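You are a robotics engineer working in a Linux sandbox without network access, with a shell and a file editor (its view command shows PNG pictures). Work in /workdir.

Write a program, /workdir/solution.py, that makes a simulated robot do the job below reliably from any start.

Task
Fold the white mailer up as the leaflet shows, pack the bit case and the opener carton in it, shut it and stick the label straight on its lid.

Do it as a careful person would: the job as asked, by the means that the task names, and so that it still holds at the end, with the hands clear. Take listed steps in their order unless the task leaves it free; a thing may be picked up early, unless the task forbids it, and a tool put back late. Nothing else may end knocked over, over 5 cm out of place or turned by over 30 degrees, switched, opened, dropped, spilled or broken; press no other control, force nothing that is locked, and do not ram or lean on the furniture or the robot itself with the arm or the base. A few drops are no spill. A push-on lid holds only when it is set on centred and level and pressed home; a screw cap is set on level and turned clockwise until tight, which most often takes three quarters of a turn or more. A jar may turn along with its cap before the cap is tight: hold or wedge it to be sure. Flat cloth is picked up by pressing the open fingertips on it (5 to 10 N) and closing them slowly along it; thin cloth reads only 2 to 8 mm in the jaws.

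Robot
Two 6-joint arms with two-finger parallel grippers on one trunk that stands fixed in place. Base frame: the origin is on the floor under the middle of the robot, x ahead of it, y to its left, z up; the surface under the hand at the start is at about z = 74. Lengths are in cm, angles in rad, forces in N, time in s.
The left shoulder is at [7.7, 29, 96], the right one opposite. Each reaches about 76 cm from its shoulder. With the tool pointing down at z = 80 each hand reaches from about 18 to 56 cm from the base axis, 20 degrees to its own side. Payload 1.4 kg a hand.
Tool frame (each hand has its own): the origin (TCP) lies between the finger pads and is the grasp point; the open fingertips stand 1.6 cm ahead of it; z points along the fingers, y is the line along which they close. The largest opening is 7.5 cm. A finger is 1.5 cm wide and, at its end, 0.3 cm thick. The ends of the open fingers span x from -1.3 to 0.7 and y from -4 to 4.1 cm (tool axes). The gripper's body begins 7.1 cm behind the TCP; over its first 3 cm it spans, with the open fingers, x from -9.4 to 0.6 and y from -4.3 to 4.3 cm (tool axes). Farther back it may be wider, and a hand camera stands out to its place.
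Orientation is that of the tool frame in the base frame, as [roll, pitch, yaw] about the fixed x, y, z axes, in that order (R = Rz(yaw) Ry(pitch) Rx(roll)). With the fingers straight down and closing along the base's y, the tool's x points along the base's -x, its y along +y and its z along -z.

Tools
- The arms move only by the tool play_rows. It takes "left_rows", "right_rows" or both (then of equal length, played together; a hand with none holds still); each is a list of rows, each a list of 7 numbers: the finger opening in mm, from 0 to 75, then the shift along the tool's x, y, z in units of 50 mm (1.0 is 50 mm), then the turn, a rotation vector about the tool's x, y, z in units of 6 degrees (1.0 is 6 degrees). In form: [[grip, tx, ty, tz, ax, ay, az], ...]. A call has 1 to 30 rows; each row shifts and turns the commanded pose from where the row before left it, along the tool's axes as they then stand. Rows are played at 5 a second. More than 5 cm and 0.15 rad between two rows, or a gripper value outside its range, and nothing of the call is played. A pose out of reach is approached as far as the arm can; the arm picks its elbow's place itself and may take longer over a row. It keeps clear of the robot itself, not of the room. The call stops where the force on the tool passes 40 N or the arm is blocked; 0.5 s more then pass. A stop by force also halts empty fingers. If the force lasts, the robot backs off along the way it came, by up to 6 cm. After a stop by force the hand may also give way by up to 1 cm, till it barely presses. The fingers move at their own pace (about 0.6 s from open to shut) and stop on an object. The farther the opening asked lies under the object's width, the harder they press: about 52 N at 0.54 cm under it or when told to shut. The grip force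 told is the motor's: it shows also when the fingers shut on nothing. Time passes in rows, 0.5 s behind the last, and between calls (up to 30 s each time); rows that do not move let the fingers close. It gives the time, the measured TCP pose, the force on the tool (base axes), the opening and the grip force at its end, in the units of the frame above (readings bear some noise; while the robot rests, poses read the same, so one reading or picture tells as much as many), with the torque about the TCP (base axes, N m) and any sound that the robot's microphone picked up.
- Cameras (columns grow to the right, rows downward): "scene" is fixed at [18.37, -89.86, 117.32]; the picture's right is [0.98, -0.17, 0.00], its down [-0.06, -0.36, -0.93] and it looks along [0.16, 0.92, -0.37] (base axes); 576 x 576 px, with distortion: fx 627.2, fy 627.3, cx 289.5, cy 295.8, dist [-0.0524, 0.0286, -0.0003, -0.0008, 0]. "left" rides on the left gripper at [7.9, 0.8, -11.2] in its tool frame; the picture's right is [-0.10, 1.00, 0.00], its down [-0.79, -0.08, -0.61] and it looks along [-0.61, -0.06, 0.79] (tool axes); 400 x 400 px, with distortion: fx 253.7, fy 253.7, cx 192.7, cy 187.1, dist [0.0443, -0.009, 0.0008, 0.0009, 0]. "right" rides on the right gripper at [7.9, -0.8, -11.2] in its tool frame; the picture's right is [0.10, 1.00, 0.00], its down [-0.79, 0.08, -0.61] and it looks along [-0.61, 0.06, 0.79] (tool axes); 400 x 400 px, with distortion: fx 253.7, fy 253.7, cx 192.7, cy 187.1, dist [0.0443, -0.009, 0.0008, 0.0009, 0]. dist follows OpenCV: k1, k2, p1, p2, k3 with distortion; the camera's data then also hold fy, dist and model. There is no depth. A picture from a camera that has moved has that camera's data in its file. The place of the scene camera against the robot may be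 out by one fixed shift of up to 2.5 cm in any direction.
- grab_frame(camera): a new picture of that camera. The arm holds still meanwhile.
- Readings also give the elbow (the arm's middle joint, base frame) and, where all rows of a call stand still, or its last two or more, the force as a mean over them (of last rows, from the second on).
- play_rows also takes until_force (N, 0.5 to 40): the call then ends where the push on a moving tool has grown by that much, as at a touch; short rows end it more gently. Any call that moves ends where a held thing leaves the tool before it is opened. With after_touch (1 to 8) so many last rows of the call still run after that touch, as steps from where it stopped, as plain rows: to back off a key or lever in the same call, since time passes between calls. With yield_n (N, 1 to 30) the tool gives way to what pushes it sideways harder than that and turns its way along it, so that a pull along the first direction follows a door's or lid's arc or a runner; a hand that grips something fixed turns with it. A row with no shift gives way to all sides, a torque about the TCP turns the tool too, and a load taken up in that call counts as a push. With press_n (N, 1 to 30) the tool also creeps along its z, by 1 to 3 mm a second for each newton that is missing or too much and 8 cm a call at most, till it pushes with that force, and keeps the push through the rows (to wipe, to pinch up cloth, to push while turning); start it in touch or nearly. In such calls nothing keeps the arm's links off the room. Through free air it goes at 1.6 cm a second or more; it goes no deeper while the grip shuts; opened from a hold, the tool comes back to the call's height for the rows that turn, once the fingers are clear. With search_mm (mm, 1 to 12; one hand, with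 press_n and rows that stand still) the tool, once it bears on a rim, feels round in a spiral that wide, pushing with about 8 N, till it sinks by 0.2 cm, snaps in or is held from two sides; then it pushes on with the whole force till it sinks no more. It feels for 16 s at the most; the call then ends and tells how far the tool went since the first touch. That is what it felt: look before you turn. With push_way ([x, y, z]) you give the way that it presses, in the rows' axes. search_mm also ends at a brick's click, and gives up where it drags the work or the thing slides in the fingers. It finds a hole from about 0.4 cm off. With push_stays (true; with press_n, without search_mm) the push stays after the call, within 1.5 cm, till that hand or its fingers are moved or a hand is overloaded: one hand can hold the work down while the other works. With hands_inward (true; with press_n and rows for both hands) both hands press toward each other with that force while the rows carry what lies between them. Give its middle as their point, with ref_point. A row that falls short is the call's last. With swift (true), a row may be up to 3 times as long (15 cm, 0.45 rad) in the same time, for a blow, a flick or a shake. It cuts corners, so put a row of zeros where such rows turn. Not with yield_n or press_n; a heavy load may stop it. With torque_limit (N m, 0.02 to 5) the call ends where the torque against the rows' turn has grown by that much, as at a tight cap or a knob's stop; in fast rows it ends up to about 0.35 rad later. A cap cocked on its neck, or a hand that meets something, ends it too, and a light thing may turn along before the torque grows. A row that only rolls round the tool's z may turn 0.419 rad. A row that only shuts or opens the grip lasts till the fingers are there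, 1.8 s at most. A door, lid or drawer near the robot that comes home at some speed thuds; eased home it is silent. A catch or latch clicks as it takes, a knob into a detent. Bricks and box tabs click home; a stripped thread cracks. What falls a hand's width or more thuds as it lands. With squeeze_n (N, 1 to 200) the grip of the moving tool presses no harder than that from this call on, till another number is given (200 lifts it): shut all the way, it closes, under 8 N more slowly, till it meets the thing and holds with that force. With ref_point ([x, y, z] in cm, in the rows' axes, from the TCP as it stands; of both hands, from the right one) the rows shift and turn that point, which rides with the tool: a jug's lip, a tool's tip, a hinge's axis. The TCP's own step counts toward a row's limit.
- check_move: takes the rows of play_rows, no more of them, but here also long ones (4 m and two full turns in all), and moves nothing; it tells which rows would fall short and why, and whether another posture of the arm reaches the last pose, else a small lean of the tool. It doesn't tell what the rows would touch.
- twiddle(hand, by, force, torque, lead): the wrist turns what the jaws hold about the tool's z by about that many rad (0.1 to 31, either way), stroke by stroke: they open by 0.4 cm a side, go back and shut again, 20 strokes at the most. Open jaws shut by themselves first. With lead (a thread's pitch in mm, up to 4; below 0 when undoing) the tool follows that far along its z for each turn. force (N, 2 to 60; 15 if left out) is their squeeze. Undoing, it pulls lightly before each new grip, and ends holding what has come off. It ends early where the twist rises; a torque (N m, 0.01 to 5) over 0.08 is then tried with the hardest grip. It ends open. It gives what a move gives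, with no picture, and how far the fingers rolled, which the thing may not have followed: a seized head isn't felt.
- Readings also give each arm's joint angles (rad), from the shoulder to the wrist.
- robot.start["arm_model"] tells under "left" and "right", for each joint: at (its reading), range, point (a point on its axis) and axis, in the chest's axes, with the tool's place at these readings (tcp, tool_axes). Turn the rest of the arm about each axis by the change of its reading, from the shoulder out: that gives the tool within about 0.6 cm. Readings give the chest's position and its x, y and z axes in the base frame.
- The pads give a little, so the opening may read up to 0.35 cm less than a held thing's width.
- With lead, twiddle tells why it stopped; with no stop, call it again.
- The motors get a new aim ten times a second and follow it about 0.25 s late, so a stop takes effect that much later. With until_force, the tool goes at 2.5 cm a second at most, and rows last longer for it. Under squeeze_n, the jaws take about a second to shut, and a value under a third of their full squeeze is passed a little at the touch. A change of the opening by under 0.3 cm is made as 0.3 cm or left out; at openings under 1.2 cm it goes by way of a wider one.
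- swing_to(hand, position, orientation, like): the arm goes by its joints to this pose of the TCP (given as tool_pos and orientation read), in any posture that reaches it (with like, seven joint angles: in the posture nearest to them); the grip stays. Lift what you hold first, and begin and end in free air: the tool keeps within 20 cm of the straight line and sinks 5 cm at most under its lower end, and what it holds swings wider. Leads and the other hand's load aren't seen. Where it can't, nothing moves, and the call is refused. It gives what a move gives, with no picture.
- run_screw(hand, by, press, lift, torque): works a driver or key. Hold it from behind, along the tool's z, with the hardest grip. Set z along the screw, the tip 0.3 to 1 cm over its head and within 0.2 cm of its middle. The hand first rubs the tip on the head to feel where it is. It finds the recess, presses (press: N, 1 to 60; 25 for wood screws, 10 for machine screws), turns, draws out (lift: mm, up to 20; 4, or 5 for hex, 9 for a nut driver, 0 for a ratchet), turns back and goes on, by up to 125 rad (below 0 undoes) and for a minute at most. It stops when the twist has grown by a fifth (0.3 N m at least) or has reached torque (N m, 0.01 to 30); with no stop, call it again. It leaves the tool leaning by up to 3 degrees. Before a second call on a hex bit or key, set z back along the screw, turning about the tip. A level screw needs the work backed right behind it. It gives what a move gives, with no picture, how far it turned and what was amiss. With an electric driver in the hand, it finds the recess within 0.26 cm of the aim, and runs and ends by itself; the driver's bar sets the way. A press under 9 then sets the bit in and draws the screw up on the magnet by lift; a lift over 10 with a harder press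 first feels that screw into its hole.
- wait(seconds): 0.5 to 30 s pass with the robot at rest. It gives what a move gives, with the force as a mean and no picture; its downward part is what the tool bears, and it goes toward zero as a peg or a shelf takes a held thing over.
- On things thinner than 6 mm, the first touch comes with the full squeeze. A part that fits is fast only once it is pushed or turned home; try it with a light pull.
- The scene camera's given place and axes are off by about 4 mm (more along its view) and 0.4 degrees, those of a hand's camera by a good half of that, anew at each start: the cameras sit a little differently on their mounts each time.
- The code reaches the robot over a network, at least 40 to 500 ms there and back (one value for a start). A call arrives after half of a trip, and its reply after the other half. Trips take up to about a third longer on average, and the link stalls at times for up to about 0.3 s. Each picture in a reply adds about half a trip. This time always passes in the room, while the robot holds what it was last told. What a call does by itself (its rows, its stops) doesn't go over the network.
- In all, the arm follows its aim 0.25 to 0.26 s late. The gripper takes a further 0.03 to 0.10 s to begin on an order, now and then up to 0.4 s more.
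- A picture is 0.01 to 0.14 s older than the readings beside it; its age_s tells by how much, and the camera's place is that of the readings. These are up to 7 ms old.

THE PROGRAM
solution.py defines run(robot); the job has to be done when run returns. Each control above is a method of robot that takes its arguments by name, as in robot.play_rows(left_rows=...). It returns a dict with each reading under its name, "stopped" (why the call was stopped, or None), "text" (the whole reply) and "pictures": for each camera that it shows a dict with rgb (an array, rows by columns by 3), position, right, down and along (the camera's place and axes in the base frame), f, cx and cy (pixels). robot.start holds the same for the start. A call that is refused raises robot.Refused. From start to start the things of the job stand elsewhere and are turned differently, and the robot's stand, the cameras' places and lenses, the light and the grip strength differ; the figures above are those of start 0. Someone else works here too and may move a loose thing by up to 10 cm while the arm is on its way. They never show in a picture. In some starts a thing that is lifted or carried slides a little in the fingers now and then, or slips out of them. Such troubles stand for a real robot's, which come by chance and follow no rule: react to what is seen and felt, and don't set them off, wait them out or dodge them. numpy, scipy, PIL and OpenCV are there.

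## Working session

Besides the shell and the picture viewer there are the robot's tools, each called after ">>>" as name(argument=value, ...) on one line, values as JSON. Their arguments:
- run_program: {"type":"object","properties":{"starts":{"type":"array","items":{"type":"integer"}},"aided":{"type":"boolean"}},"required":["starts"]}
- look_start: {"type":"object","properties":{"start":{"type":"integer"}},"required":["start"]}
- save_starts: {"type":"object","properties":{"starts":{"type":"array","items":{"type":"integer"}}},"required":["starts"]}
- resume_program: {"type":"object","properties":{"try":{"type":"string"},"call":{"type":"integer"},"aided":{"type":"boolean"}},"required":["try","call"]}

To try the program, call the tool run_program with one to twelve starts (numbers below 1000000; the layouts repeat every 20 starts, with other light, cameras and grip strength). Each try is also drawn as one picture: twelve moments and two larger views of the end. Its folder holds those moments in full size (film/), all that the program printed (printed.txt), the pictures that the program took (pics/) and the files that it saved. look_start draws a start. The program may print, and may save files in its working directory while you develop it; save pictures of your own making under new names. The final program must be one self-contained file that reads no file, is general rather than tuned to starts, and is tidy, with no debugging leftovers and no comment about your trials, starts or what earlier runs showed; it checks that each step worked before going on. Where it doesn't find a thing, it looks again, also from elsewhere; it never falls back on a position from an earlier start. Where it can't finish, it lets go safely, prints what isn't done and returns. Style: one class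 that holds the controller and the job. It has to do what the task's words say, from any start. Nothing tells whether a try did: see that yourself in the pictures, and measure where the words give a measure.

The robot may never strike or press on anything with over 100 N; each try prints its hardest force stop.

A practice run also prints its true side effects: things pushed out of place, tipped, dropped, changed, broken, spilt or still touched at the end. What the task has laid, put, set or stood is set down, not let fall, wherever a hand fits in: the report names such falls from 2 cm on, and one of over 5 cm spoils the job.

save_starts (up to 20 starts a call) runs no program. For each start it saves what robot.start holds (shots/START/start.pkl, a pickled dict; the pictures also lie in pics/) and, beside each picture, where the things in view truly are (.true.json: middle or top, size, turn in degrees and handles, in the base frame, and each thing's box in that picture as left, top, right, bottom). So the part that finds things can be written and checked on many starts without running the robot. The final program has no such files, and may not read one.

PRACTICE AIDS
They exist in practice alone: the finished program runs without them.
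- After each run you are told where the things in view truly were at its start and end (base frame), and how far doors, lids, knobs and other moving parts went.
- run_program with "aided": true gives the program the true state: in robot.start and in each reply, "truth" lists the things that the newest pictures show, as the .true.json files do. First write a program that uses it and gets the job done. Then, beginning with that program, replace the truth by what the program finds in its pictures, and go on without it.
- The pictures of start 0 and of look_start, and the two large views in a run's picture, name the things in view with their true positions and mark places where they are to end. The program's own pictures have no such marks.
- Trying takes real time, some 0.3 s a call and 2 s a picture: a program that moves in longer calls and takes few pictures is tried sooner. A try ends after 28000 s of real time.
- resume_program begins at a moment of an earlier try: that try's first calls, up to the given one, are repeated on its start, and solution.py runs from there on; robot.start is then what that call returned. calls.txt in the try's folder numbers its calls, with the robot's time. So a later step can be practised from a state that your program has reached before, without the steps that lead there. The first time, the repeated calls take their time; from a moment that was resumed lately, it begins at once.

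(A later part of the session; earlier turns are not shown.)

>>> run_program(starts=[132,133,134,135,136,137,138,139,141,147,148,160], aided=true)

```text
start 132: the program ran to its end; ended at 846 s after 457 calls; force stops 0; side effects: none; picture: runs/138_start132/film.png
truly, at the start (base frame, cm): white mailer middle [38.8, 7.4, 74.1], turned -66.0 degrees; bit case middle [44.0, 38.2, 74.9], turned -105.0 degrees; white mailer inside top [39.2, 7.6, 74.3], turned -66.0 degrees; opener carton middle [55.4, 41.9, 74.9], turned 43.0 degrees; label middle [48.9, -24.9, 81.5], turned -109.0 degrees; white mailer front wall middle [31.1, 3.9, 74.1], turned to 0.0 degrees (shut 90.0, open 0.0); white mailer left inner wall middle [30.8, 25.1, 74.1], turned to 0.0 degrees (shut 90.0, open 0.0); white mailer right front ear middle [35.9, -6.4, 74.1], turned to -0.0 degrees (shut 90.0, open 0.0); white mailer left wall top middle [32.3, 22.0, 74.1], turned to 0.0 degrees (shut 90.0, open 0.0); white mailer left back ear middle [41.8, 21.2, 74.1], turned to 0.0 degrees (shut 90.0, open 0.0); white mailer left outer wall middle [33.7, 18.8, 74.1], turned to -0.0 degrees (shut 90.0, open 0.0); white mailer left lid wing middle [50.0, 24.0, 74.1], turned to 0.0 degrees (shut 90.0, open 0.0); white mailer left front ear middle [26.5, 14.3, 74.1], turned to -0.0 degrees (shut 90.0, open 0.0); white mailer right outer wall middle [44.0, -4.0, 74.1], turned to -0.0 degrees (shut 90.0, open 0.0); white mailer right wall top middle [45.4, -7.2, 74.1], turned to 0.0 degrees (shut 90.0, open 0.0); white mailer right inner wall middle [46.8, -10.3, 74.1], turned to 0.0 degrees (shut 90.0, open 0.0)
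truly, at the end (base frame, cm): white mailer middle [38.7, 9.7, 74.1], turned -81.0 degrees; label middle [38.9, 7.7, 80.4], turned -82.0 degrees; white mailer right wall top middle [40.1, 0.7, 80.5], turned to 79.9 degrees (shut 90.0, open 0.0); white mailer left wall top middle [37.3, 18.6, 80.5], turned to 78.4 degrees (shut 90.0, open 0.0); white mailer right outer wall middle [40.1, 0.4, 77.3], turned to 89.6 degrees (shut 90.0, open 0.0); white mailer right inner wall middle [40.0, 1.1, 77.5], turned to 99.3 degrees (shut 90.0, open 0.0); white mailer left outer wall middle [37.2, 18.9, 77.3], turned to 89.7 degrees (shut 90.0, open 0.0); white mailer right lid wing middle [40.0, 1.8, 77.9], turned to 96.3 degrees (shut 90.0, open 0.0); white mailer left inner wall middle [37.4, 18.2, 77.5], turned to 100.8 degrees (shut 90.0, open 0.0); label feeder middle [53.0, -26.3, 77.7], turned -109.0 degrees; white mailer lid middle [38.7, 9.7, 80.2], turned to 91.3 degrees (shut 90.0, open 0.0); white mailer tuck flap middle [33.6, 8.9, 77.2], turned to 88.3 degrees (shut 90.0, open 0.0); white mailer front wall middle [33.3, 8.8, 77.3], turned to 89.0 degrees (shut 90.0, open 0.0); white mailer back wall middle [44.0, 10.5, 77.3], turned to 91.2 degrees (shut 90.0, open 0.0)
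truly, parts that move: white mailer front wall turns from 90 (shut) to 0 (open) degrees: 0 at the start, -0.1 to 158.7 on the way, 89 at the end; white mailer left inner wall turns from 90 (shut) to 0 (open) degrees: 0 at the start, 0 to 110.7 on the way, 100.8 at the end; white mailer right front ear turns from 90 (shut) to 0 (open) degrees: -0 at the start, -70.5 to 143 on the way, 89.5 at the end; white mailer left wall top turns from 90 (shut) to 0 (open) degrees: 0 at the start, 0 to 80.4 on the way, 78.4 at the end; white mailer left back ear turns from 90 (shut) to 0 (open) degrees: 0 at the start, -76.3 to 149.6 on the way, 89.5 at the end; white mailer left outer wall turns from 90 (shut) to 0 (open) degrees: -0 at the start, -0 to 90.4 on the way, 89.7 at the end; white mailer left lid wing turns from 90 (shut) to 0 (open) degrees: 0 at the start, 0 to 162.8 on the way, 94.3 at the end; white mailer left front ear turns from 90 (shut) to 0 (open) degrees: -0 at the start, -70.5 to 145.8 on the way, 89.5 at the end

start 133: the program ran to its end; ended at 837 s after 486 calls; force stops 0; side effects: none; picture: runs/138_start133/film.png
truly, at the start (base frame, cm): white mailer middle [29.1, -16.5, 74.1], turned -91.0 degrees; bit case middle [28.8, 18.5, 74.9], turned -10.0 degrees; white mailer inside top [29.5, -16.5, 74.3], turned -91.0 degrees; opener carton middle [45.7, 14.4, 74.9], turned 13.0 degrees; label middle [41.2, -51.6, 81.5], turned -70.0 degrees; white mailer left inner wall middle [29.3, 2.9, 74.1], turned to 0.0 degrees (shut 90.0, open 0.0); white mailer left wall top middle [29.3, -0.5, 74.1], turned to 0.0 degrees (shut 90.0, open 0.0); white mailer left outer wall middle [29.2, -4.0, 74.1], turned to -0.0 degrees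 (shut 90.0, open 0.0); white mailer left front ear middle [20.8, -5.0, 74.1], turned to -0.0 degrees (shut 90.0, open 0.0); white mailer left back ear middle [37.6, -5.2, 74.1], turned to 0.0 degrees (shut 90.0, open 0.0); white mailer right outer wall middle [28.9, -29.0, 74.1], turned to -0.0 degrees (shut 90.0, open 0.0); white mailer right back ear middle [37.3, -28.0, 74.1], turned to 0.0 degrees (shut 90.0, open 0.0); white mailer right wall top middle [28.9, -32.5, 74.1], turned to 0.0 degrees (shut 90.0, open 0.0); white mailer back wall middle [37.6, -16.6, 74.1], turned to -0.0 degrees (shut 90.0, open 0.0); white mailer right front ear middle [20.5, -27.8, 74.1], turned to -0.0 degrees (shut 90.0, open 0.0); white mailer right inner wall middle [28.8, -35.9, 74.1], turned to 0.0 degrees (shut 90.0, open 0.0)
truly, at the end (base frame, cm): white mailer middle [39.1, 9.0, 74.1], turned -83.0 degrees; label middle [39.4, 7.5, 80.4], turned -83.0 degrees; white mailer right wall top middle [40.2, 0.0, 80.5], turned to 79.8 degrees (shut 90.0, open 0.0); white mailer left wall top middle [37.9, 17.9, 80.5], turned to 79.3 degrees (shut 90.0, open 0.0); white mailer right outer wall middle [40.3, -0.3, 77.3], turned to 89.6 degrees (shut 90.0, open 0.0); white mailer left outer wall middle [37.9, 18.3, 77.3], turned to 89.6 degrees (shut 90.0, open 0.0); white mailer right inner wall middle [40.2, 0.4, 77.5], turned to 99.5 degrees (shut 90.0, open 0.0); white mailer right lid wing middle [40.3, 1.1, 77.9], turned to 94.4 degrees (shut 90.0, open 0.0); white mailer left inner wall middle [38.0, 17.6, 77.5], turned to 100.0 degrees (shut 90.0, open 0.0); white mailer lid middle [39.2, 9.0, 80.2], turned to 92.3 degrees (shut 90.0, open 0.0); white mailer tuck flap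 middle [34.0, 8.3, 77.2], turned to 87.2 degrees (shut 90.0, open 0.0); white mailer front wall middle [33.7, 8.3, 77.3], turned to 88.9 degrees (shut 90.0, open 0.0); white mailer back wall middle [44.4, 9.7, 77.3], turned to 90.2 degrees (shut 90.0, open 0.0); white mailer leaflet middle [70.8, -7.2, 87.3], turned -85.0 degrees; label feeder middle [45.2, -50.1, 77.7], turned -70.0 degrees
truly, parts that move: white mailer left inner wall turns from 90 (shut) to 0 (open) degrees: 0 at the start, 0 to 118.7 on the way, 100 at the end; white mailer left wall top turns from 90 (shut) to 0 (open) degrees: 0 at the start, 0 to 81.1 on the way, 79.3 at the end; white mailer left outer wall turns from 90 (shut) to 0 (open) degrees: -0 at the start, -0 to 90.4 on the way, 89.6 at the end; white mailer left front ear turns from 90 (shut) to 0 (open) degrees: -0 at the start, -69.7 to 138.9 on the way, 89.5 at the end; white mailer left back ear turns from 90 (shut) to 0 (open) degrees: 0 at the start, -74.2 to 139.7 on the way, 89.5 at the end; white mailer right outer wall turns from 90 (shut) to 0 (open) degrees: -0 at the start, -0 to 90.4 on the way, 89.6 at the end; white mailer right back ear turns from 90 (shut) to 0 (open) degrees: 0 at the start, -74.2 to 151.5 on the way, 89.5 at the end; white mailer right wall top turns from 90 (shut) to 0 (open) degrees: 0 at the start, 0 to 89.8 on the way, 79.8 at the end

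start 134: the program ran to its end; ended at 835 s after 492 calls; force stops 0; side effects: none; picture: runs/138_start134/film.png
truly, at the start (base frame, cm): white mailer middle [27.5, -1.0, 74.1], turned -116.0 degrees; bit case middle [28.3, 39.4, 74.9], turned 137.0 degrees; white mailer inside top [27.8, -1.2, 74.3], turned -116.0 degrees; opener carton middle [44.1, 27.5, 74.9], turned 78.0 degrees; label middle [41.5, -29.1, 81.5], turned -100.0 degrees; white mailer right outer wall middle [22.0, -12.2, 74.1], turned to -0.0 degrees (shut 90.0, open 0.0); white mailer right back ear middle [30.0, -14.9, 74.1], turned to 0.0 degrees (shut 90.0, open 0.0); white mailer back wall middle [35.2, -4.7, 74.1], turned to -0.0 degrees (shut 90.0, open 0.0); white mailer right wall top middle [20.5, -15.4, 74.1], turned to 0.0 degrees (shut 90.0, open 0.0); white mailer left front ear middle [24.9, 12.9, 74.1], turned to -0.0 degrees (shut 90.0, open 0.0); white mailer right front ear middle [14.9, -7.5, 74.1], turned to -0.0 degrees (shut 90.0, open 0.0); white mailer left wall top middle [34.5, 13.4, 74.1], turned to 0.0 degrees (shut 90.0, open 0.0); white mailer left inner wall middle [36.0, 16.5, 74.1], turned to 0.0 degrees (shut 90.0, open 0.0); white mailer front wall middle [19.8, 2.7, 74.1], turned to 0.0 degrees (shut 90.0, open 0.0); white mailer left outer wall middle [33.0, 10.2, 74.1], turned to -0.0 degrees (shut 90.0, open 0.0); white mailer right inner wall middle [19.0, -18.4, 74.1], turned to 0.0 degrees (shut 90.0, open 0.0)
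truly, at the end (base frame, cm): white mailer middle [38.3, 9.6, 74.1], turned -75.0 degrees; label middle [38.4, 7.8, 80.4], turned -75.0 degrees; white mailer left wall top middle [36.0, 18.3, 80.5], turned to 79.0 degrees (shut 90.0, open 0.0); white mailer right wall top middle [40.5, 0.8, 80.5], turned to 79.8 degrees (shut 90.0, open 0.0); white mailer left outer wall middle [35.9, 18.6, 77.3], turned to 89.7 degrees (shut 90.0, open 0.0); white mailer right outer wall middle [40.6, 0.5, 77.3], turned to 89.6 degrees (shut 90.0, open 0.0); white mailer left inner wall middle [36.1, 17.9, 77.5], turned to 100.2 degrees (shut 90.0, open 0.0); white mailer right inner wall middle [40.4, 1.2, 77.5], turned to 99.5 degrees (shut 90.0, open 0.0); white mailer left lid wing middle [36.4, 17.2, 77.9], turned to 97.7 degrees (shut 90.0, open 0.0); label feeder middle [45.8, -29.8, 77.7], turned -100.0 degrees; white mailer lid middle [38.3, 9.6, 80.2], turned to 91.4 degrees (shut 90.0, open 0.0); white mailer tuck flap middle [33.3, 8.2, 77.2], turned to 88.2 degrees (shut 90.0, open 0.0); white mailer front wall middle [33.0, 8.2, 77.3], turned to 89.3 degrees (shut 90.0, open 0.0); white mailer back wall middle [43.4, 10.9, 77.3], turned to 91.1 degrees (shut 90.0, open 0.0); white mailer leaflet middle [70.6, -7.9, 87.3], turned -99.0 degrees
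truly, parts that move: white mailer right outer wall turns from 90 (shut) to 0 (open) degrees: -0 at the start, -0 to 90.4 on the way, 89.6 at the end; white mailer right back ear turns from 90 (shut) to 0 (open) degrees: 0 at the start, -74 to 152 on the way, 89.5 at the end; white mailer back wall turns from 90 (shut) to 0 (open) degrees: -0 at the start, -0 to 161.7 on the way, 91.1 at the end; white mailer right wall top turns from 90 (shut) to 0 (open) degrees: 0 at the start, 0 to 89.2 on the way, 79.8 at the end; white mailer left front ear turns from 90 (shut) to 0 (open) degrees: -0 at the start, -70.2 to 144.7 on the way, 89.5 at the end; white mailer right front ear turns from 90 (shut) to 0 (open) degrees: -0 at the start, -70.2 to 141.7 on the way, 89.5 at the end; white mailer left wall top turns from 90 (shut) to 0 (open) degrees: 0 at the start, 0 to 81.3 on the way, 79 at the end; white mailer left inner wall turns from 90 (shut) to 0 (open) degrees: 0 at the start, 0 to 119.3 on the way, 100.2 at the end

start 135: the program ran to its end; ended at 795 s after 486 calls; force stops 0; side effects: none; picture: runs/138_start135/film.png
truly, at the start (base frame, cm): white mailer middle [42.8, -1.0, 74.1], turned -82.0 degrees; bit case middle [43.3, 35.4, 74.9], turned -89.0 degrees; white mailer inside top [43.2, -0.9, 74.3], turned -82.0 degrees; opener carton middle [55.3, 29.2, 74.9], turned 121.0 degrees; label middle [47.6, -40.4, 81.5], turned -59.0 degrees; white mailer left inner wall middle [39.9, 18.2, 74.1], turned to 0.0 degrees (shut 90.0, open 0.0); white mailer left wall top middle [40.4, 14.8, 74.1], turned to 0.0 degrees (shut 90.0, open 0.0); white mailer right front ear middle [36.2, -13.5, 74.1], turned to -0.0 degrees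 (shut 90.0, open 0.0); white mailer left outer wall middle [41.0, 11.4, 74.1], turned to -0.0 degrees (shut 90.0, open 0.0); white mailer left front ear middle [32.8, 9.0, 74.1], turned to -0.0 degrees (shut 90.0, open 0.0); white mailer front wall middle [34.4, -2.2, 74.1], turned to 0.0 degrees (shut 90.0, open 0.0); white mailer right outer wall middle [44.6, -13.3, 74.1], turned to -0.0 degrees (shut 90.0, open 0.0); white mailer left back ear middle [49.4, 11.5, 74.1], turned to 0.0 degrees (shut 90.0, open 0.0); white mailer right wall top middle [45.2, -16.8, 74.1], turned to 0.0 degrees (shut 90.0, open 0.0); white mailer right inner wall middle [45.7, -20.2, 74.1], turned to 0.0 degrees (shut 90.0, open 0.0); white mailer right back ear middle [52.8, -11.0, 74.1], turned to 0.0 degrees (shut 90.0, open 0.0)
truly, at the end (base frame, cm): white mailer middle [38.2, 10.5, 74.1], turned -81.0 degrees; label middle [38.8, 8.7, 80.4], turned -81.0 degrees; white mailer right wall top middle [39.7, 1.6, 80.5], turned to 79.6 degrees (shut 90.0, open 0.0); white mailer left wall top middle [36.8, 19.4, 80.5], turned to 79.5 degrees (shut 90.0, open 0.0); white mailer right outer wall middle [39.8, 1.3, 77.3], turned to 89.6 degrees (shut 90.0, open 0.0); white mailer left outer wall middle [36.7, 19.8, 77.3], turned to 89.6 degrees (shut 90.0, open 0.0); white mailer right inner wall middle [39.6, 2.0, 77.5], turned to 99.7 degrees (shut 90.0, open 0.0); white mailer right lid wing middle [39.8, 2.5, 77.9], turned to 91.0 degrees (shut 90.0, open 0.0); white mailer left inner wall middle [36.8, 19.1, 77.5], turned to 99.7 degrees (shut 90.0, open 0.0); white mailer left lid wing middle [37.2, 18.3, 77.9], turned to 99.5 degrees (shut 90.0, open 0.0); white mailer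 lid middle [38.3, 10.6, 80.2], turned to 92.2 degrees (shut 90.0, open 0.0); white mailer tuck flap middle [33.2, 9.7, 77.2], turned to 87.4 degrees (shut 90.0, open 0.0); white mailer front wall middle [32.9, 9.7, 77.3], turned to 89.7 degrees (shut 90.0, open 0.0); white mailer back wall middle [43.5, 11.4, 77.3], turned to 90.4 degrees (shut 90.0, open 0.0); label feeder middle [51.3, -38.2, 77.7], turned -59.0 degrees; white mailer leaflet middle [82.1, -11.2, 87.3], turned -97.0 degrees
truly, parts that move: white mailer left inner wall turns from 90 (shut) to 0 (open) degrees: 0 at the start, 0 to 116.7 on the way, 99.7 at the end; white mailer left wall top turns from 90 (shut) to 0 (open) degrees: 0 at the start, 0 to 80.9 on the way, 79.5 at the end; white mailer right front ear turns from 90 (shut) to 0 (open) degrees: -0 at the start, -69.6 to 147.7 on the way, 89.5 at the end; white mailer left outer wall turns from 90 (shut) to 0 (open) degrees: -0 at the start, -0 to 90.4 on the way, 89.6 at the end; white mailer left front ear turns from 90 (shut) to 0 (open) degrees: -0 at the start, -69.6 to 144.1 on the way, 89.5 at the end; white mailer front wall turns from 90 (shut) to 0 (open) degrees: 0 at the start, 0 to 158.4 on the way, 89.7 at the end; white mailer right outer wall turns from 90 (shut) to 0 (open) degrees: -0 at the start, -0.3 to 90.4 on the way, 89.6 at the end; white mailer left back ear turns from 90 (shut) to 0 (open) degrees: 0 at the start, -77.2 to 147.5 on the way, 89.5 at the end

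start 136: the program ran to its end; ended at 799 s after 503 calls; force stops 0; side effects: none; picture: runs/138_start136/film.png
truly, at the start (base frame, cm): white mailer middle [28.6, -7.8, 74.1], turned -104.0 degrees; bit case middle [32.8, 22.7, 74.9], turned 145.0 degrees; white mailer inside top [29.0, -7.8, 74.3], turned -104.0 degrees; opener carton middle [45.7, 32.7, 74.9], turned 54.0 degrees; label middle [40.2, -45.8, 81.5], turned -78.0 degrees; white mailer right back ear middle [34.0, -20.8, 74.1], turned to 0.0 degrees (shut 90.0, open 0.0); white mailer right lid wing middle [42.5, -22.1, 74.1], turned to 0.0 degrees (shut 90.0, open 0.0); white mailer back wall middle [36.9, -9.8, 74.1], turned to -0.0 degrees (shut 90.0, open 0.0); white mailer right outer wall middle [25.6, -19.9, 74.1], turned to -0.0 degrees (shut 90.0, open 0.0); white mailer right wall top middle [24.8, -23.3, 74.1], turned to 0.0 degrees (shut 90.0, open 0.0); white mailer lid middle [45.1, -11.8, 74.1], turned to -0.0 degrees (shut 90.0, open 0.0); white mailer right inner wall middle [23.9, -26.6, 74.1], turned to 0.0 degrees (shut 90.0, open 0.0); white mailer left inner wall middle [33.3, 11.1, 74.1], turned to 0.0 degrees (shut 90.0, open 0.0); white mailer left wall top middle [32.5, 7.8, 74.1], turned to 0.0 degrees (shut 90.0, open 0.0); white mailer left outer wall middle [31.6, 4.4, 74.1], turned to -0.0 degrees (shut 90.0, open 0.0); white mailer left front ear middle [23.2, 5.3, 74.1], turned to -0.0 degrees (shut 90.0, open 0.0)
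truly, at the end (base frame, cm): white mailer middle [39.2, 10.2, 74.1], turned -79.0 degrees; label middle [39.7, 8.6, 80.4], turned -80.0 degrees; white mailer right wall top middle [40.9, 1.3, 80.5], turned to 79.9 degrees (shut 90.0, open 0.0); white mailer left wall top middle [37.4, 19.0, 80.5], turned to 78.5 degrees (shut 90.0, open 0.0); white mailer right outer wall middle [41.0, 1.0, 77.3], turned to 89.6 degrees (shut 90.0, open 0.0); white mailer left outer wall middle [37.4, 19.3, 77.3], turned to 89.7 degrees (shut 90.0, open 0.0); white mailer right inner wall middle [40.9, 1.7, 77.5], turned to 99.3 degrees (shut 90.0, open 0.0); white mailer left inner wall middle [37.5, 18.6, 77.5], turned to 100.7 degrees (shut 90.0, open 0.0); white mailer right lid wing middle [40.9, 2.3, 77.9], turned to 93.3 degrees (shut 90.0, open 0.0); white mailer left lid wing middle [37.8, 18.0, 77.9], turned to 96.4 degrees (shut 90.0, open 0.0); white mailer lid middle [39.3, 10.2, 80.2], turned to 91.9 degrees (shut 90.0, open 0.0); white mailer tuck flap middle [34.2, 9.2, 77.2], turned to 87.7 degrees (shut 90.0, open 0.0); white mailer front wall middle [33.9, 9.1, 77.3], turned to 89.7 degrees (shut 90.0, open 0.0); white mailer back wall middle [44.4, 11.2, 77.3], turned to 90.6 degrees (shut 90.0, open 0.0); white mailer leaflet middle [71.8, -7.2, 87.3], turned -86.0 degrees; label feeder middle [44.4, -44.9, 77.7], turned -78.0 degrees
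truly, parts that move: white mailer right back ear turns from 90 (shut) to 0 (open) degrees: 0 at the start, -70.3 to 152.4 on the way, 89.5 at the end; white mailer right lid wing turns from 90 (shut) to 0 (open) degrees: 0 at the start, 0 to 159.9 on the way, 93.3 at the end; white mailer back wall turns from 90 (shut) to 0 (open) degrees: -0 at the start, -0 to 160.6 on the way, 90.6 at the end; white mailer right outer wall turns from 90 (shut) to 0 (open) degrees: -0 at the start, -0 to 90.4 on the way, 89.6 at the end; white mailer right wall top turns from 90 (shut) to 0 (open) degrees: 0 at the start, 0 to 89.7 on the way, 79.9 at the end; white mailer lid turns from 90 (shut) to 0 (open) degrees: -0 at the start, -50.9 to 92 on the way, 91.9 at the end; white mailer right inner wall turns from 90 (shut) to 0 (open) degrees: 0 at the start, 0 to 116.2 on the way, 99.3 at the end; white mailer left inner wall turns from 90 (shut) to 0 (open) degrees: 0 at the start, 0 to 118.9 on the way, 100.7 at the end

start 137: the program ran to its end; ended at 780 s after 508 calls; force stops 1, the hardest at 42 N; side effects: none; picture: runs/138_start137/film.png
truly, at the start (base frame, cm): white mailer middle [31.2, -1.3, 74.1], turned -100.0 degrees; bit case middle [27.2, 28.8, 74.9], turned -17.0 degrees; white mailer inside top [31.6, -1.4, 74.3], turned -100.0 degrees; opener carton middle [43.7, 27.7, 74.9], turned -177.0 degrees; label middle [44.2, -35.1, 81.5], turned -123.0 degrees; white mailer right outer wall middle [29.1, -13.6, 74.1], turned to -0.0 degrees (shut 90.0, open 0.0); white mailer right back ear middle [37.5, -14.0, 74.1], turned to 0.0 degrees (shut 90.0, open 0.0); white mailer right wall top middle [28.4, -17.0, 74.1],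 turned to 0.0 degrees (shut 90.0, open 0.0); white mailer right inner wall middle [27.8, -20.4, 74.1], turned to 0.0 degrees (shut 90.0, open 0.0); white mailer right front ear middle [21.0, -11.0, 74.1], turned to -0.0 degrees (shut 90.0, open 0.0); white mailer back wall middle [39.7, -2.8, 74.1], turned to -0.0 degrees (shut 90.0, open 0.0); white mailer front wall middle [22.8, 0.2, 74.1], turned to 0.0 degrees (shut 90.0, open 0.0); white mailer right lid wing middle [46.1, -14.6, 74.1], turned to 0.0 degrees (shut 90.0, open 0.0); white mailer left inner wall middle [34.6, 17.8, 74.1], turned to 0.0 degrees (shut 90.0, open 0.0); white mailer left wall top middle [34.0, 14.4, 74.1], turned to 0.0 degrees (shut 90.0, open 0.0); white mailer left front ear middle [24.9, 11.4, 74.1], turned to -0.0 degrees (shut 90.0, open 0.0)
truly, at the end (base frame, cm): label middle [39.7, 8.7, 80.4], turned -80.0 degrees; white mailer right wall top middle [40.6, 1.8, 80.5], turned to 79.9 degrees (shut 90.0, open 0.0); white mailer left wall top middle [37.3, 19.5, 80.5], turned to 84.0 degrees (shut 90.0, open 0.0); white mailer right outer wall middle [40.7, 1.4, 77.3], turned to 89.6 degrees (shut 90.0, open 0.0); white mailer left outer wall middle [37.3, 19.8, 77.3], turned to 89.6 degrees (shut 90.0, open 0.0); white mailer right inner wall middle [40.6, 2.1, 77.5], turned to 99.3 degrees (shut 90.0, open 0.0); white mailer right lid wing middle [40.6, 2.6, 77.9], turned to 90.1 degrees (shut 90.0, open 0.0); white mailer left inner wall middle [37.4, 19.1, 77.4], turned to 95.3 degrees (shut 90.0, open 0.0); white mailer left lid wing middle [37.7, 18.4, 77.9], turned to 98.1 degrees (shut 90.0, open 0.0); white mailer lid middle [39.0, 10.6, 80.2], turned to 91.3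 degrees (shut 90.0, open 0.0); white mailer tuck flap middle [33.9, 9.7, 77.2], turned to 88.3 degrees (shut 90.0, open 0.0); white mailer front wall middle [33.6, 9.6, 77.3], turned to 89.1 degrees (shut 90.0, open 0.0); white mailer back wall middle [44.2, 11.6, 77.3], turned to 91.2 degrees (shut 90.0, open 0.0); label feeder middle [47.8, -37.5, 77.7], turned -123.0 degrees; white mailer leaflet middle [72.2, -2.5, 87.3], turned -105.0 degrees
truly, parts that move: white mailer right outer wall turns from 90 (shut) to 0 (open) degrees: -0 at the start, -0.1 to 90.4 on the way, 89.6 at the end; white mailer right back ear turns from 90 (shut) to 0 (open) degrees: 0 at the start, -71.4 to 151.3 on the way, 89.5 at the end; white mailer right wall top turns from 90 (shut) to 0 (open) degrees: 0 at the start, 0 to 90.4 on the way, 79.9 at the end; white mailer right inner wall turns from 90 (shut) to 0 (open) degrees: 0 at the start, 0 to 116.7 on the way, 99.3 at the end; white mailer right front ear turns from 90 (shut) to 0 (open) degrees: -0 at the start, -67.2 to 145.8 on the way, 89.5 at the end; white mailer back wall turns from 90 (shut) to 0 (open) degrees: -0 at the start, -0 to 161 on the way, 91.2 at the end; white mailer front wall turns from 90 (shut) to 0 (open) degrees: 0 at the start, 0 to 157.8 on the way, 89.1 at the end; white mailer right lid wing turns from 90 (shut) to 0 (open) degrees: 0 at the start, 0 to 160.1 on the way, 90.1 at the end

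start 138: the program ran to its end; ended at 811 s after 480 calls; force stops 0; side effects: none; picture: runs/138_start138/film.png
truly, at the start (base frame, cm): white mailer middle [32.4, -14.1, 74.1], turned -94.0 degrees; bit case middle [30.2, 26.9, 74.9], turned -120.0 degrees; white mailer inside top [32.8, -14.1, 74.3], turned -94.0 degrees; opener carton middle [43.7, 27.2, 74.9], turned -145.0 degrees; label middle [37.3, -42.8, 81.5], turned -74.0 degrees; white mailer right outer wall middle [31.5, -26.5, 74.1], turned to -0.0 degrees (shut 90.0, open 0.0); white mailer left inner wall middle [33.9, 5.3, 74.1], turned to 0.0 degrees (shut 90.0, open 0.0); white mailer right wall top middle [31.2, -30.0, 74.1], turned to 0.0 degrees (shut 90.0, open 0.0); white mailer right back ear middle [39.9, -26.0, 74.1], turned to 0.0 degrees (shut 90.0, open 0.0); white mailer left wall top middle [33.6, 1.9, 74.1], turned to 0.0 degrees (shut 90.0, open 0.0); white mailer right front ear middle [23.2, -24.8, 74.1], turned to -0.0 degrees (shut 90.0, open 0.0); white mailer right inner wall middle [30.9, -33.4, 74.1], turned to 0.0 degrees (shut 90.0, open 0.0); white mailer back wall middle [41.0, -14.7, 74.1], turned to -0.0 degrees (shut 90.0, open 0.0); white mailer left outer wall middle [33.4, -1.6, 74.1], turned to -0.0 degrees (shut 90.0, open 0.0); white mailer front wall middle [23.9, -13.4, 74.1], turned to 0.0 degrees (shut 90.0, open 0.0); white mailer left front ear middle [24.9, -2.1, 74.1], turned to -0.0 degrees (shut 90.0, open 0.0)
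truly, at the end (base frame, cm): label middle [39.0, 8.9, 80.4], turned -74.0 degrees; white mailer right wall top middle [40.7, 2.0, 80.5], turned to 79.9 degrees (shut 90.0, open 0.0); white mailer left wall top middle [35.5, 19.2, 80.5], turned to 78.5 degrees (shut 90.0, open 0.0); white mailer right outer wall middle [40.8, 1.6, 77.3], turned to 89.6 degrees (shut 90.0, open 0.0); white mailer left outer wall middle [35.4, 19.6, 77.3], turned to 89.7 degrees (shut 90.0, open 0.0); white mailer right inner wall middle [40.6, 2.3, 77.5], turned to 99.4 degrees (shut 90.0, open 0.0); white mailer right lid wing middle [40.6, 3.0, 77.9], turned to 94.1 degrees (shut 90.0, open 0.0); white mailer left inner wall middle [35.6, 18.9, 77.5], turned to 100.7 degrees (shut 90.0, open 0.0); white mailer left lid wing middle [36.1, 18.2, 77.9], turned to 98.0 degrees (shut 90.0, open 0.0); white mailer lid middle [38.3, 10.7, 80.2], turned to 92.8 degrees (shut 90.0, open 0.0); white mailer tuck flap middle [33.2, 9.2, 77.2], turned to 86.6 degrees (shut 90.0, open 0.0); white mailer front wall middle [32.8, 9.0, 77.3], turned to 88.6 degrees (shut 90.0, open 0.0); white mailer back wall middle [43.3, 12.1, 77.3], turned to 89.7 degrees (shut 90.0, open 0.0); white mailer leaflet middle [72.2, -5.7, 87.3], turned -83.0 degrees; label feeder middle [41.4, -41.6, 77.7], turned -74.0 degrees
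truly, parts that move: white mailer right outer wall turns from 90 (shut) to 0 (open) degrees: -0 at the start, -0 to 90.4 on the way, 89.6 at the end; white mailer left inner wall turns from 90 (shut) to 0 (open) degrees: 0 at the start, 0 to 119.6 on the way, 100.7 at the end; white mailer right wall top turns from 90 (shut) to 0 (open) degrees: 0 at the start, 0 to 89.6 on the way, 79.9 at the end; white mailer right back ear turns from 90 (shut) to 0 (open) degrees: 0 at the start, -74.6 to 147.1 on the way, 89.5 at the end; white mailer left wall top turns from 90 (shut) to 0 (open) degrees: 0 at the start, 0 to 80.9 on the way, 78.5 at the end; white mailer right front ear turns from 90 (shut) to 0 (open) degrees: -0 at the start, -67.5 to 149.7 on the way, 89.5 at the end; white mailer right inner wall turns from 90 (shut) to 0 (open) degrees: 0 at the start, 0 to 111 on the way, 99.4 at the end; white mailer back wall turns from 90 (shut) to 0 (open) degrees: -0 at the start, -0 to 161.6 on the way, 89.7 at the end

start 139: the program ran to its end; ended at 1013 s after 526 calls; force stops 0; side effects: none; picture: runs/138_start139/film.png
truly, at the start (base frame, cm): white mailer middle [40.9, -11.5, 74.1], turned -59.0 degrees; bit case middle [45.6, 32.0, 74.9], turned 14.0 degrees; white mailer inside top [41.2, -11.3, 74.3], turned -59.0 degrees; opener carton middle [52.5, 23.3, 74.9], turned -169.0 degrees; label middle [50.0, -42.5, 81.5], turned -65.0 degrees; white mailer left inner wall middle [30.8, 5.1, 74.1], turned to 0.0 degrees (shut 90.0, open 0.0); white mailer left wall top middle [32.6, 2.2, 74.1], turned to 0.0 degrees (shut 90.0, open 0.0); white mailer front wall middle [33.6, -15.9, 74.1], turned to 0.0 degrees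 (shut 90.0, open 0.0); white mailer left outer wall middle [34.4, -0.8, 74.1], turned to -0.0 degrees (shut 90.0, open 0.0); white mailer left front ear middle [27.8, -6.2, 74.1], turned to -0.0 degrees (shut 90.0, open 0.0); white mailer left back ear middle [42.2, 2.6, 74.1], turned to 0.0 degrees (shut 90.0, open 0.0); white mailer right front ear middle [39.6, -25.6, 74.1], turned to -0.0 degrees (shut 90.0, open 0.0); white mailer right outer wall middle [47.4, -22.2, 74.1], turned to -0.0 degrees (shut 90.0, open 0.0); white mailer left lid wing middle [49.9, 6.3, 74.1], turned to 0.0 degrees (shut 90.0, open 0.0); white mailer back wall middle [48.2, -7.0, 74.1], turned to -0.0 degrees (shut 90.0, open 0.0); white mailer right wall top middle [49.2, -25.2, 74.1], turned to 0.0 degrees (shut 90.0, open 0.0)
truly, at the end (base frame, cm): white mailer middle [40.5, 10.2, 74.1], turned -82.0 degrees; label middle [41.0, 8.7, 80.4], turned -81.0 degrees; white mailer right wall top middle [41.7, 1.3, 80.5], turned to 80.7 degrees (shut 90.0, open 0.0); white mailer left wall top middle [39.2, 19.1, 80.5], turned to 78.1 degrees (shut 90.0, open 0.0); white mailer right outer wall middle [41.7, 1.0, 77.3], turned to 89.6 degrees (shut 90.0, open 0.0); white mailer left outer wall middle [39.2, 19.5, 77.3], turned to 89.7 degrees (shut 90.0, open 0.0); white mailer right inner wall middle [41.7, 1.7, 77.5], turned to 98.6 degrees (shut 90.0, open 0.0); white mailer left inner wall middle [39.3, 18.8, 77.5], turned to 101.1 degrees (shut 90.0, open 0.0); white mailer right lid wing middle [41.7, 2.4, 77.9], turned to 96.6 degrees (shut 90.0, open 0.0); white mailer lid middle [40.5, 10.2, 80.2], turned to 91.3 degrees (shut 90.0, open 0.0); white mailer tuck flap middle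 [35.4, 9.5, 77.2], turned to 88.3 degrees (shut 90.0, open 0.0); white mailer front wall middle [35.1, 9.5, 77.3], turned to 89.1 degrees (shut 90.0, open 0.0); white mailer back wall middle [45.7, 11.0, 77.3], turned to 91.2 degrees (shut 90.0, open 0.0); label feeder middle [53.9, -40.7, 77.7], turned -65.0 degrees; white mailer leaflet middle [81.5, -5.4, 87.3], turned -101.0 degrees
truly, parts that move: white mailer left inner wall turns from 90 (shut) to 0 (open) degrees: 0 at the start, 0 to 119.5 on the way, 101.1 at the end; white mailer left wall top turns from 90 (shut) to 0 (open) degrees: 0 at the start, 0 to 83.3 on the way, 78.1 at the end; white mailer front wall turns from 90 (shut) to 0 (open) degrees: 0 at the start, 0 to 158.7 on the way, 89.1 at the end; white mailer left outer wall turns from 90 (shut) to 0 (open) degrees: -0 at the start, -0 to 90.4 on the way, 89.7 at the end; white mailer left front ear turns from 90 (shut) to 0 (open) degrees: -0 at the start, -70.6 to 139.5 on the way, 89.5 at the end; white mailer left back ear turns from 90 (shut) to 0 (open) degrees: 0 at the start, -77.5 to 150.6 on the way, 89.5 at the end; white mailer right front ear turns from 90 (shut) to 0 (open) degrees: -0 at the start, -70.6 to 145.3 on the way, 89.5 at the end; white mailer right outer wall turns from 90 (shut) to 0 (open) degrees: -0 at the start, -0.2 to 90.4 on the way, 89.6 at the end
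Trying to fold the wings: the opener carton has slid under a wing.

start 141: the program ran to its end; ended at 886 s after 536 calls; force stops 0; side effects: none; picture: runs/138_start141/film.png
truly, at the start (base frame, cm): white mailer middle [26.1, -4.1, 74.1], turned -115.0 degrees; bit case middle [33.3, 34.1, 74.9], turned 139.0 degrees; white mailer inside top [26.4, -4.3, 74.3], turned -115.0 degrees; opener carton middle [43.6, 26.9, 74.9], turned 86.0 degrees; label middle [39.2, -40.0, 81.5], turned -74.0 degrees; white mailer left inner wall middle [34.4, 13.4, 74.1], turned to 0.0 degrees (shut 90.0, open 0.0); white mailer left wall top middle [32.9, 10.3, 74.1], turned to 0.0 degrees (shut 90.0, open 0.0); white mailer left outer wall middle [31.4, 7.2, 74.1], turned to -0.0 degrees (shut 90.0, open 0.0); white mailer left front ear middle [23.3, 9.8, 74.1], turned to -0.0 degrees (shut 90.0, open 0.0); white mailer left back ear middle [38.5, 2.6, 74.1], turned to 0.0 degrees (shut 90.0, open 0.0); white mailer right outer wall middle [20.7, -15.4, 74.1], turned to -0.0 degrees (shut 90.0, open 0.0); white mailer right back ear middle [28.8, -18.0, 74.1], turned to 0.0 degrees (shut 90.0, open 0.0); white mailer back wall middle [33.8, -7.8, 74.1], turned to -0.0 degrees (shut 90.0, open 0.0); white mailer right wall top middle [19.2, -18.5, 74.1], turned to 0.0 degrees (shut 90.0, open 0.0); white mailer right front ear middle [13.6, -10.7, 74.1], turned to -0.0 degrees (shut 90.0, open 0.0); white mailer left lid wing middle [45.9, -1.9, 74.1], turned to 0.0 degrees (shut 90.0, open 0.0)
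truly, at the end (base frame, cm): white mailer middle [38.9, 9.6, 74.1], turned -77.0 degrees; label middle [39.2, 8.0, 80.4], turned -78.0 degrees; white mailer left wall top middle [36.9, 18.4, 80.5], turned to 78.4 degrees (shut 90.0, open 0.0); white mailer right wall top middle [41.0, 0.8, 80.5], turned to 79.8 degrees (shut 90.0, open 0.0); white mailer left outer wall middle [36.8, 18.7, 77.3], turned to 89.7 degrees (shut 90.0, open 0.0); white mailer right outer wall middle [41.0, 0.5, 77.3], turned to 89.6 degrees (shut 90.0, open 0.0); white mailer left front ear middle [33.9, 17.7, 77.2], turned to 89.5 degrees (shut 90.0, open 0.0); white mailer left inner wall middle [37.0, 18.0, 77.5], turned to 100.8 degrees (shut 90.0, open 0.0); white mailer right inner wall middle [40.9, 1.2, 77.5], turned to 99.4 degrees (shut 90.0, open 0.0); white mailer right lid wing middle [40.8, 1.7, 77.9], turned to 93.5 degrees (shut 90.0, open 0.0); white mailer left lid wing middle [37.3, 17.3, 77.9], turned to 97.9 degrees (shut 90.0, open 0.0); white mailer lid middle [39.0, 9.6, 80.2], turned to 91.3 degrees (shut 90.0, open 0.0); white mailer tuck flap middle [33.9, 8.4, 77.2], turned to 88.3 degrees (shut 90.0, open 0.0); white mailer front wall middle [33.6, 8.3, 77.3], turned to 89.1 degrees (shut 90.0, open 0.0); white mailer back wall middle [44.1, 10.8, 77.3], turned to 91.2 degrees (shut 90.0, open 0.0); white mailer leaflet middle [70.5, -6.5, 87.3], turned -82.0 degrees
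truly, parts that move: white mailer left inner wall turns from 90 (shut) to 0 (open) degrees: 0 at the start, 0 to 118.7 on the way, 100.8 at the end; white mailer left wall top turns from 90 (shut) to 0 (open) degrees: 0 at the start, 0 to 81 on the way, 78.4 at the end; white mailer left outer wall turns from 90 (shut) to 0 (open) degrees: -0 at the start, -0 to 90.4 on the way, 89.7 at the end; white mailer left front ear turns from 90 (shut) to 0 (open) degrees: -0 at the start, -70.1 to 144.7 on the way, 89.5 at the end; white mailer left back ear turns from 90 (shut) to 0 (open) degrees: 0 at the start, -76.4 to 145.7 on the way, 89.5 at the end; white mailer right outer wall turns from 90 (shut) to 0 (open) degrees: -0 at the start, -0 to 90.4 on the way, 89.6 at the end; white mailer right back ear turns from 90 (shut) to 0 (open) degrees: 0 at the start, -76.4 to 146.3 on the way, 89.5 at the end; white mailer back wall turns from 90 (shut) to 0 (open) degrees: -0 at the start, -0 to 162.3 on the way, 91.2 at the end
Trying to pack the bit case: the bit case slipped from the fingers.

start 147: the program ran to its end; ended at 837 s after 485 calls; force stops 0; side effects: none; picture: runs/138_start147/film.png
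truly, at the start (base frame, cm): white mailer middle [35.2, -14.4, 74.1], turned -94.0 degrees; bit case middle [37.1, 23.4, 74.9], turned -102.0 degrees; white mailer inside top [35.6, -14.4, 74.3], turned -94.0 degrees; opener carton middle [48.1, 13.2, 74.9], turned 125.0 degrees; label middle [46.0, -46.6, 81.5], turned -105.0 degrees; white mailer right outer wall middle [34.4, -26.8, 74.1], turned to -0.0 degrees (shut 90.0, open 0.0); white mailer right front ear middle [26.1, -25.2, 74.1], turned to -0.0 degrees (shut 90.0, open 0.0); white mailer right wall top middle [34.1, -30.3, 74.1], turned to 0.0 degrees (shut 90.0, open 0.0); white mailer left front ear middle [27.6, -2.5, 74.1], turned to -0.0 degrees (shut 90.0, open 0.0); white mailer right inner wall middle [33.9, -33.7, 74.1], turned to 0.0 degrees (shut 90.0, open 0.0); white mailer left inner wall middle [36.5, 5.0, 74.1], turned to 0.0 degrees (shut 90.0, open 0.0); white mailer left wall top middle [36.3, 1.6, 74.1], turned to 0.0 degrees (shut 90.0, open 0.0); white mailer front wall middle [26.7, -13.8, 74.1], turned to 0.0 degrees (shut 90.0, open 0.0); white mailer right back ear middle [42.8, -26.3, 74.1], turned to 0.0 degrees (shut 90.0, open 0.0); white mailer left outer wall middle [36.0, -1.9, 74.1], turned to -0.0 degrees (shut 90.0, open 0.0); white mailer back wall middle [43.7, -14.9, 74.1], turned to -0.0 degrees (shut 90.0, open 0.0)
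truly, at the end (base frame, cm): white mailer middle [38.5, 11.1, 74.1], turned -78.0 degrees; label middle [38.7, 9.3, 80.4], turned -79.0 degrees; white mailer right wall top middle [40.4, 2.3, 80.5], turned to 80.1 degrees (shut 90.0, open 0.0); white mailer left wall top middle [36.5, 19.9, 80.5], turned to 78.0 degrees (shut 90.0, open 0.0); white mailer right outer wall middle [40.5, 1.9, 77.3], turned to 89.6 degrees (shut 90.0, open 0.0); white mailer left outer wall middle [36.5, 20.2, 77.3], turned to 89.7 degrees (shut 90.0, open 0.0); white mailer right inner wall middle [40.3, 2.6, 77.5], turned to 99.2 degrees (shut 90.0, open 0.0); white mailer right lid wing middle [40.4, 3.1, 77.9], turned to 91.0 degrees (shut 90.0, open 0.0); white mailer left inner wall middle [36.6, 19.5, 77.5], turned to 101.2 degrees (shut 90.0, open 0.0); white mailer left lid wing middle [36.9, 18.8, 77.9], turned to 98.0 degrees (shut 90.0, open 0.0); white mailer lid middle [38.6, 11.1, 80.2], turned to 92.0 degrees (shut 90.0, open 0.0); white mailer tuck flap middle [33.5, 10.0, 77.2], turned to 87.6 degrees (shut 90.0, open 0.0); white mailer front wall middle [33.1, 9.9, 77.3], turned to 88.9 degrees (shut 90.0, open 0.0); white mailer back wall middle [43.7, 12.2, 77.3], turned to 90.6 degrees (shut 90.0, open 0.0); white mailer leaflet middle [75.0, -11.7, 87.3], turned -89.0 degrees; label feeder middle [50.1, -47.7, 77.7], turned -105.0 degrees
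truly, parts that move: white mailer right outer wall turns from 90 (shut) to 0 (open) degrees: -0 at the start, -0 to 90.4 on the way, 89.6 at the end; white mailer right front ear turns from 90 (shut) to 0 (open) degrees: -0 at the start, -68.2 to 143.2 on the way, 89.5 at the end; white mailer right wall top turns from 90 (shut) to 0 (open) degrees: 0 at the start, 0 to 89.6 on the way, 80.1 at the end; white mailer left front ear turns from 90 (shut) to 0 (open) degrees: -0 at the start, -68.2 to 144.9 on the way, 89.5 at the end; white mailer right inner wall turns from 90 (shut) to 0 (open) degrees: 0 at the start, 0 to 110.5 on the way, 99.2 at the end; white mailer left inner wall turns from 90 (shut) to 0 (open) degrees: 0 at the start, 0 to 117.9 on the way, 101.2 at the end; white mailer left wall top turns from 90 (shut) to 0 (open) degrees: 0 at the start, 0 to 80.2 on the way, 78 at the end; white mailer front wall turns from 90 (shut) to 0 (open) degrees: 0 at the start, 0 to 158 on the way, 88.9 at the end

start 148: the program ran to its end; ended at 978 s after 520 calls; force stops 0; side effects: none; picture: runs/138_start148/film.png
truly, at the start (base frame, cm): white mailer middle [32.5, -19.2, 74.1], turned -97.0 degrees; bit case middle [27.9, 25.7, 74.9], turned 101.0 degrees; white mailer inside top [32.9, -19.3, 74.3], turned -97.0 degrees; opener carton middle [44.0, 16.5, 74.9], turned -174.0 degrees; label middle [36.6, -44.3, 81.5], turned -97.0 degrees; white mailer right outer wall middle [31.0, -31.6, 74.1], turned to -0.0 degrees (shut 90.0, open 0.0); white mailer left inner wall middle [34.8, 0.0, 74.1], turned to 0.0 degrees (shut 90.0, open 0.0); white mailer left wall top middle [34.4, -3.4, 74.1], turned to 0.0 degrees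 (shut 90.0, open 0.0); white mailer left front ear middle [25.5, -6.9, 74.1], turned to -0.0 degrees (shut 90.0, open 0.0); white mailer front wall middle [24.1, -18.2, 74.1], turned to 0.0 degrees (shut 90.0, open 0.0); white mailer back wall middle [41.0, -20.2, 74.1], turned to -0.0 degrees (shut 90.0, open 0.0); white mailer right front ear middle [22.8, -29.5, 74.1], turned to -0.0 degrees (shut 90.0, open 0.0); white mailer right back ear middle [39.5, -31.5, 74.1], turned to 0.0 degrees (shut 90.0, open 0.0); white mailer right wall top middle [30.6, -35.1, 74.1], turned to 0.0 degrees (shut 90.0, open 0.0); white mailer left outer wall middle [34.0, -6.8, 74.1], turned to -0.0 degrees (shut 90.0, open 0.0); white mailer right inner wall middle [30.2, -38.5, 74.1], turned to 0.0 degrees (shut 90.0, open 0.0)
truly, at the end (base frame, cm): white mailer middle [38.5, 9.8, 74.1], turned -75.0 degrees; label middle [38.8, 8.1, 80.4], turned -75.0 degrees; white mailer left wall top middle [36.0, 18.5, 80.5], turned to 78.8 degrees (shut 90.0, open 0.0); white mailer right wall top middle [40.9, 1.2, 80.5], turned to 79.7 degrees (shut 90.0, open 0.0); white mailer left outer wall middle [36.0, 18.9, 77.3], turned to 89.7 degrees (shut 90.0, open 0.0); white mailer right outer wall middle [41.0, 0.8, 77.3], turned to 89.6 degrees (shut 90.0, open 0.0); white mailer left inner wall middle [36.1, 18.2, 77.5], turned to 100.4 degrees (shut 90.0, open 0.0); white mailer right inner wall middle [40.8, 1.5, 77.5], turned to 99.6 degrees (shut 90.0, open 0.0); white mailer left lid wing middle [36.5, 17.4, 77.9], turned to 100.0 degrees (shut 90.0, open 0.0); white mailer lid middle [38.6, 9.9, 80.2], turned to 92.0 degrees (shut 90.0, open 0.0); white mailer tuck flap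 middle [33.5, 8.5, 77.2], turned to 87.5 degrees (shut 90.0, open 0.0); white mailer front wall middle [33.2, 8.4, 77.3], turned to 89.7 degrees (shut 90.0, open 0.0); white mailer back wall middle [43.6, 11.3, 77.3], turned to 90.5 degrees (shut 90.0, open 0.0); white mailer leaflet middle [71.3, -17.9, 87.3], turned -82.0 degrees; label feeder middle [40.9, -44.8, 77.7], turned -97.0 degrees
truly, parts that move: white mailer right outer wall turns from 90 (shut) to 0 (open) degrees: -0 at the start, -0 to 90.4 on the way, 89.6 at the end; white mailer left inner wall turns from 90 (shut) to 0 (open) degrees: 0 at the start, 0 to 116 on the way, 100.4 at the end; white mailer left wall top turns from 90 (shut) to 0 (open) degrees: 0 at the start, -0.2 to 80.7 on the way, 78.8 at the end; white mailer left front ear turns from 90 (shut) to 0 (open) degrees: -0 at the start, -71.8 to 141.8 on the way, 89.5 at the end; white mailer front wall turns from 90 (shut) to 0 (open) degrees: 0 at the start, 0 to 159.1 on the way, 89.7 at the end; white mailer back wall turns from 90 (shut) to 0 (open) degrees: -0 at the start, -0 to 161.8 on the way, 90.5 at the end; white mailer right front ear turns from 90 (shut) to 0 (open) degrees: -0 at the start, -71.8 to 144.5 on the way, 89.5 at the end; white mailer right back ear turns from 90 (shut) to 0 (open) degrees: 0 at the start, -75.4 to 153.4 on the way, 89.5 at the end
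Trying to make room: the bit case has moved.

start 160: the program ran to its end; ended at 772 s after 491 calls; force stops 0; side effects: none; picture: runs/138_start160/film.png
truly, at the start (base frame, cm): white mailer middle [29.2, -3.4, 74.1], turned -81.0 degrees; bit case middle [27.1, 31.7, 74.9], turned 56.0 degrees; white mailer inside top [29.6, -3.3, 74.3], turned -81.0 degrees; opener carton middle [38.3, 27.7, 74.9], turned 87.0 degrees; label middle [36.3, -43.3, 81.5], turned -115.0 degrees; white mailer left inner wall middle [26.3, 15.8, 74.1], turned to 0.0 degrees (shut 90.0, open 0.0); white mailer left wall top middle [26.8, 12.4, 74.1], turned to 0.0 degrees (shut 90.0, open 0.0); white mailer left back ear middle [35.8, 9.1, 74.1], turned to 0.0 degrees (shut 90.0, open 0.0); white mailer left outer wall middle [27.3, 9.0, 74.1], turned to -0.0 degrees (shut 90.0, open 0.0); white mailer left lid wing middle [44.4, 9.5, 74.1], turned to 0.0 degrees (shut 90.0, open 0.0); white mailer right outer wall middle [31.0, -15.8, 74.1], turned to -0.0 degrees (shut 90.0, open 0.0); white mailer right wall top middle [31.6, -19.2, 74.1], turned to 0.0 degrees (shut 90.0, open 0.0); white mailer right back ear middle [39.2, -13.4, 74.1], turned to 0.0 degrees (shut 90.0, open 0.0); white mailer right front ear middle [22.6, -15.9, 74.1], turned to -0.0 degrees (shut 90.0, open 0.0); white mailer right inner wall middle [32.1, -22.6, 74.1], turned to 0.0 degrees (shut 90.0, open 0.0); white mailer left front ear middle [19.2, 6.6, 74.1], turned to -0.0 degrees (shut 90.0, open 0.0)
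truly, at the end (base frame, cm): white mailer middle [38.6, 10.0, 74.1], turned -75.0 degrees; label middle [39.3, 8.3, 80.4], turned -76.0 degrees; white mailer right wall top middle [40.9, 1.2, 80.5], turned to 80.3 degrees (shut 90.0, open 0.0); white mailer left wall top middle [36.3, 18.7, 80.5], turned to 78.5 degrees (shut 90.0, open 0.0); white mailer right outer wall middle [41.0, 0.9, 77.3], turned to 89.6 degrees (shut 90.0, open 0.0); white mailer left outer wall middle [36.2, 19.0, 77.3], turned to 89.7 degrees (shut 90.0, open 0.0); white mailer right inner wall middle [40.8, 1.6, 77.5], turned to 99.0 degrees (shut 90.0, open 0.0); white mailer right front ear middle [37.9, 0.5, 77.2], turned to 89.5 degrees (shut 90.0, open 0.0); white mailer left inner wall middle [36.4, 18.3, 77.5], turned to 100.8 degrees (shut 90.0, open 0.0); white mailer right lid wing middle [40.8, 2.1, 77.9], turned to 91.4 degrees (shut 90.0, open 0.0); white mailer lid middle [38.7, 10.0, 80.2], turned to 92.0 degrees (shut 90.0, open 0.0); white mailer tuck flap middle [33.6, 8.7, 77.2], turned to 87.5 degrees (shut 90.0, open 0.0); white mailer front wall middle [33.3, 8.6, 77.3], turned to 88.6 degrees (shut 90.0, open 0.0); white mailer back wall middle [43.8, 11.3, 77.3], turned to 90.5 degrees (shut 90.0, open 0.0); white mailer leaflet middle [69.3, -0.8, 87.3], turned -84.0 degrees; label feeder middle [40.2, -45.1, 77.7], turned -115.0 degrees
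truly, parts that move: white mailer left inner wall turns from 90 (shut) to 0 (open) degrees: 0 at the start, 0 to 118.8 on the way, 100.8 at the end; white mailer left wall top turns from 90 (shut) to 0 (open) degrees: 0 at the start, 0 to 80.8 on the way, 78.5 at the end; white mailer left back ear turns from 90 (shut) to 0 (open) degrees: 0 at the start, -74.7 to 148.6 on the way, 89.5 at the end; white mailer left outer wall turns from 90 (shut) to 0 (open) degrees: -0 at the start, -0 to 90.4 on the way, 89.7 at the end; white mailer left lid wing turns from 90 (shut) to 0 (open) degrees: 0 at the start, 0 to 167 on the way, 98 at the end; white mailer right outer wall turns from 90 (shut) to 0 (open) degrees: -0 at the start, -0 to 90.4 on the way, 89.6 at the end; white mailer right wall top turns from 90 (shut) to 0 (open) degrees: 0 at the start, 0 to 88.6 on the way, 80.3 at the end; white mailer right back ear turns from 90 (shut) to 0 (open) degrees: 0 at the start, -74.7 to 147.9 on the way, 89.5 at the end
```

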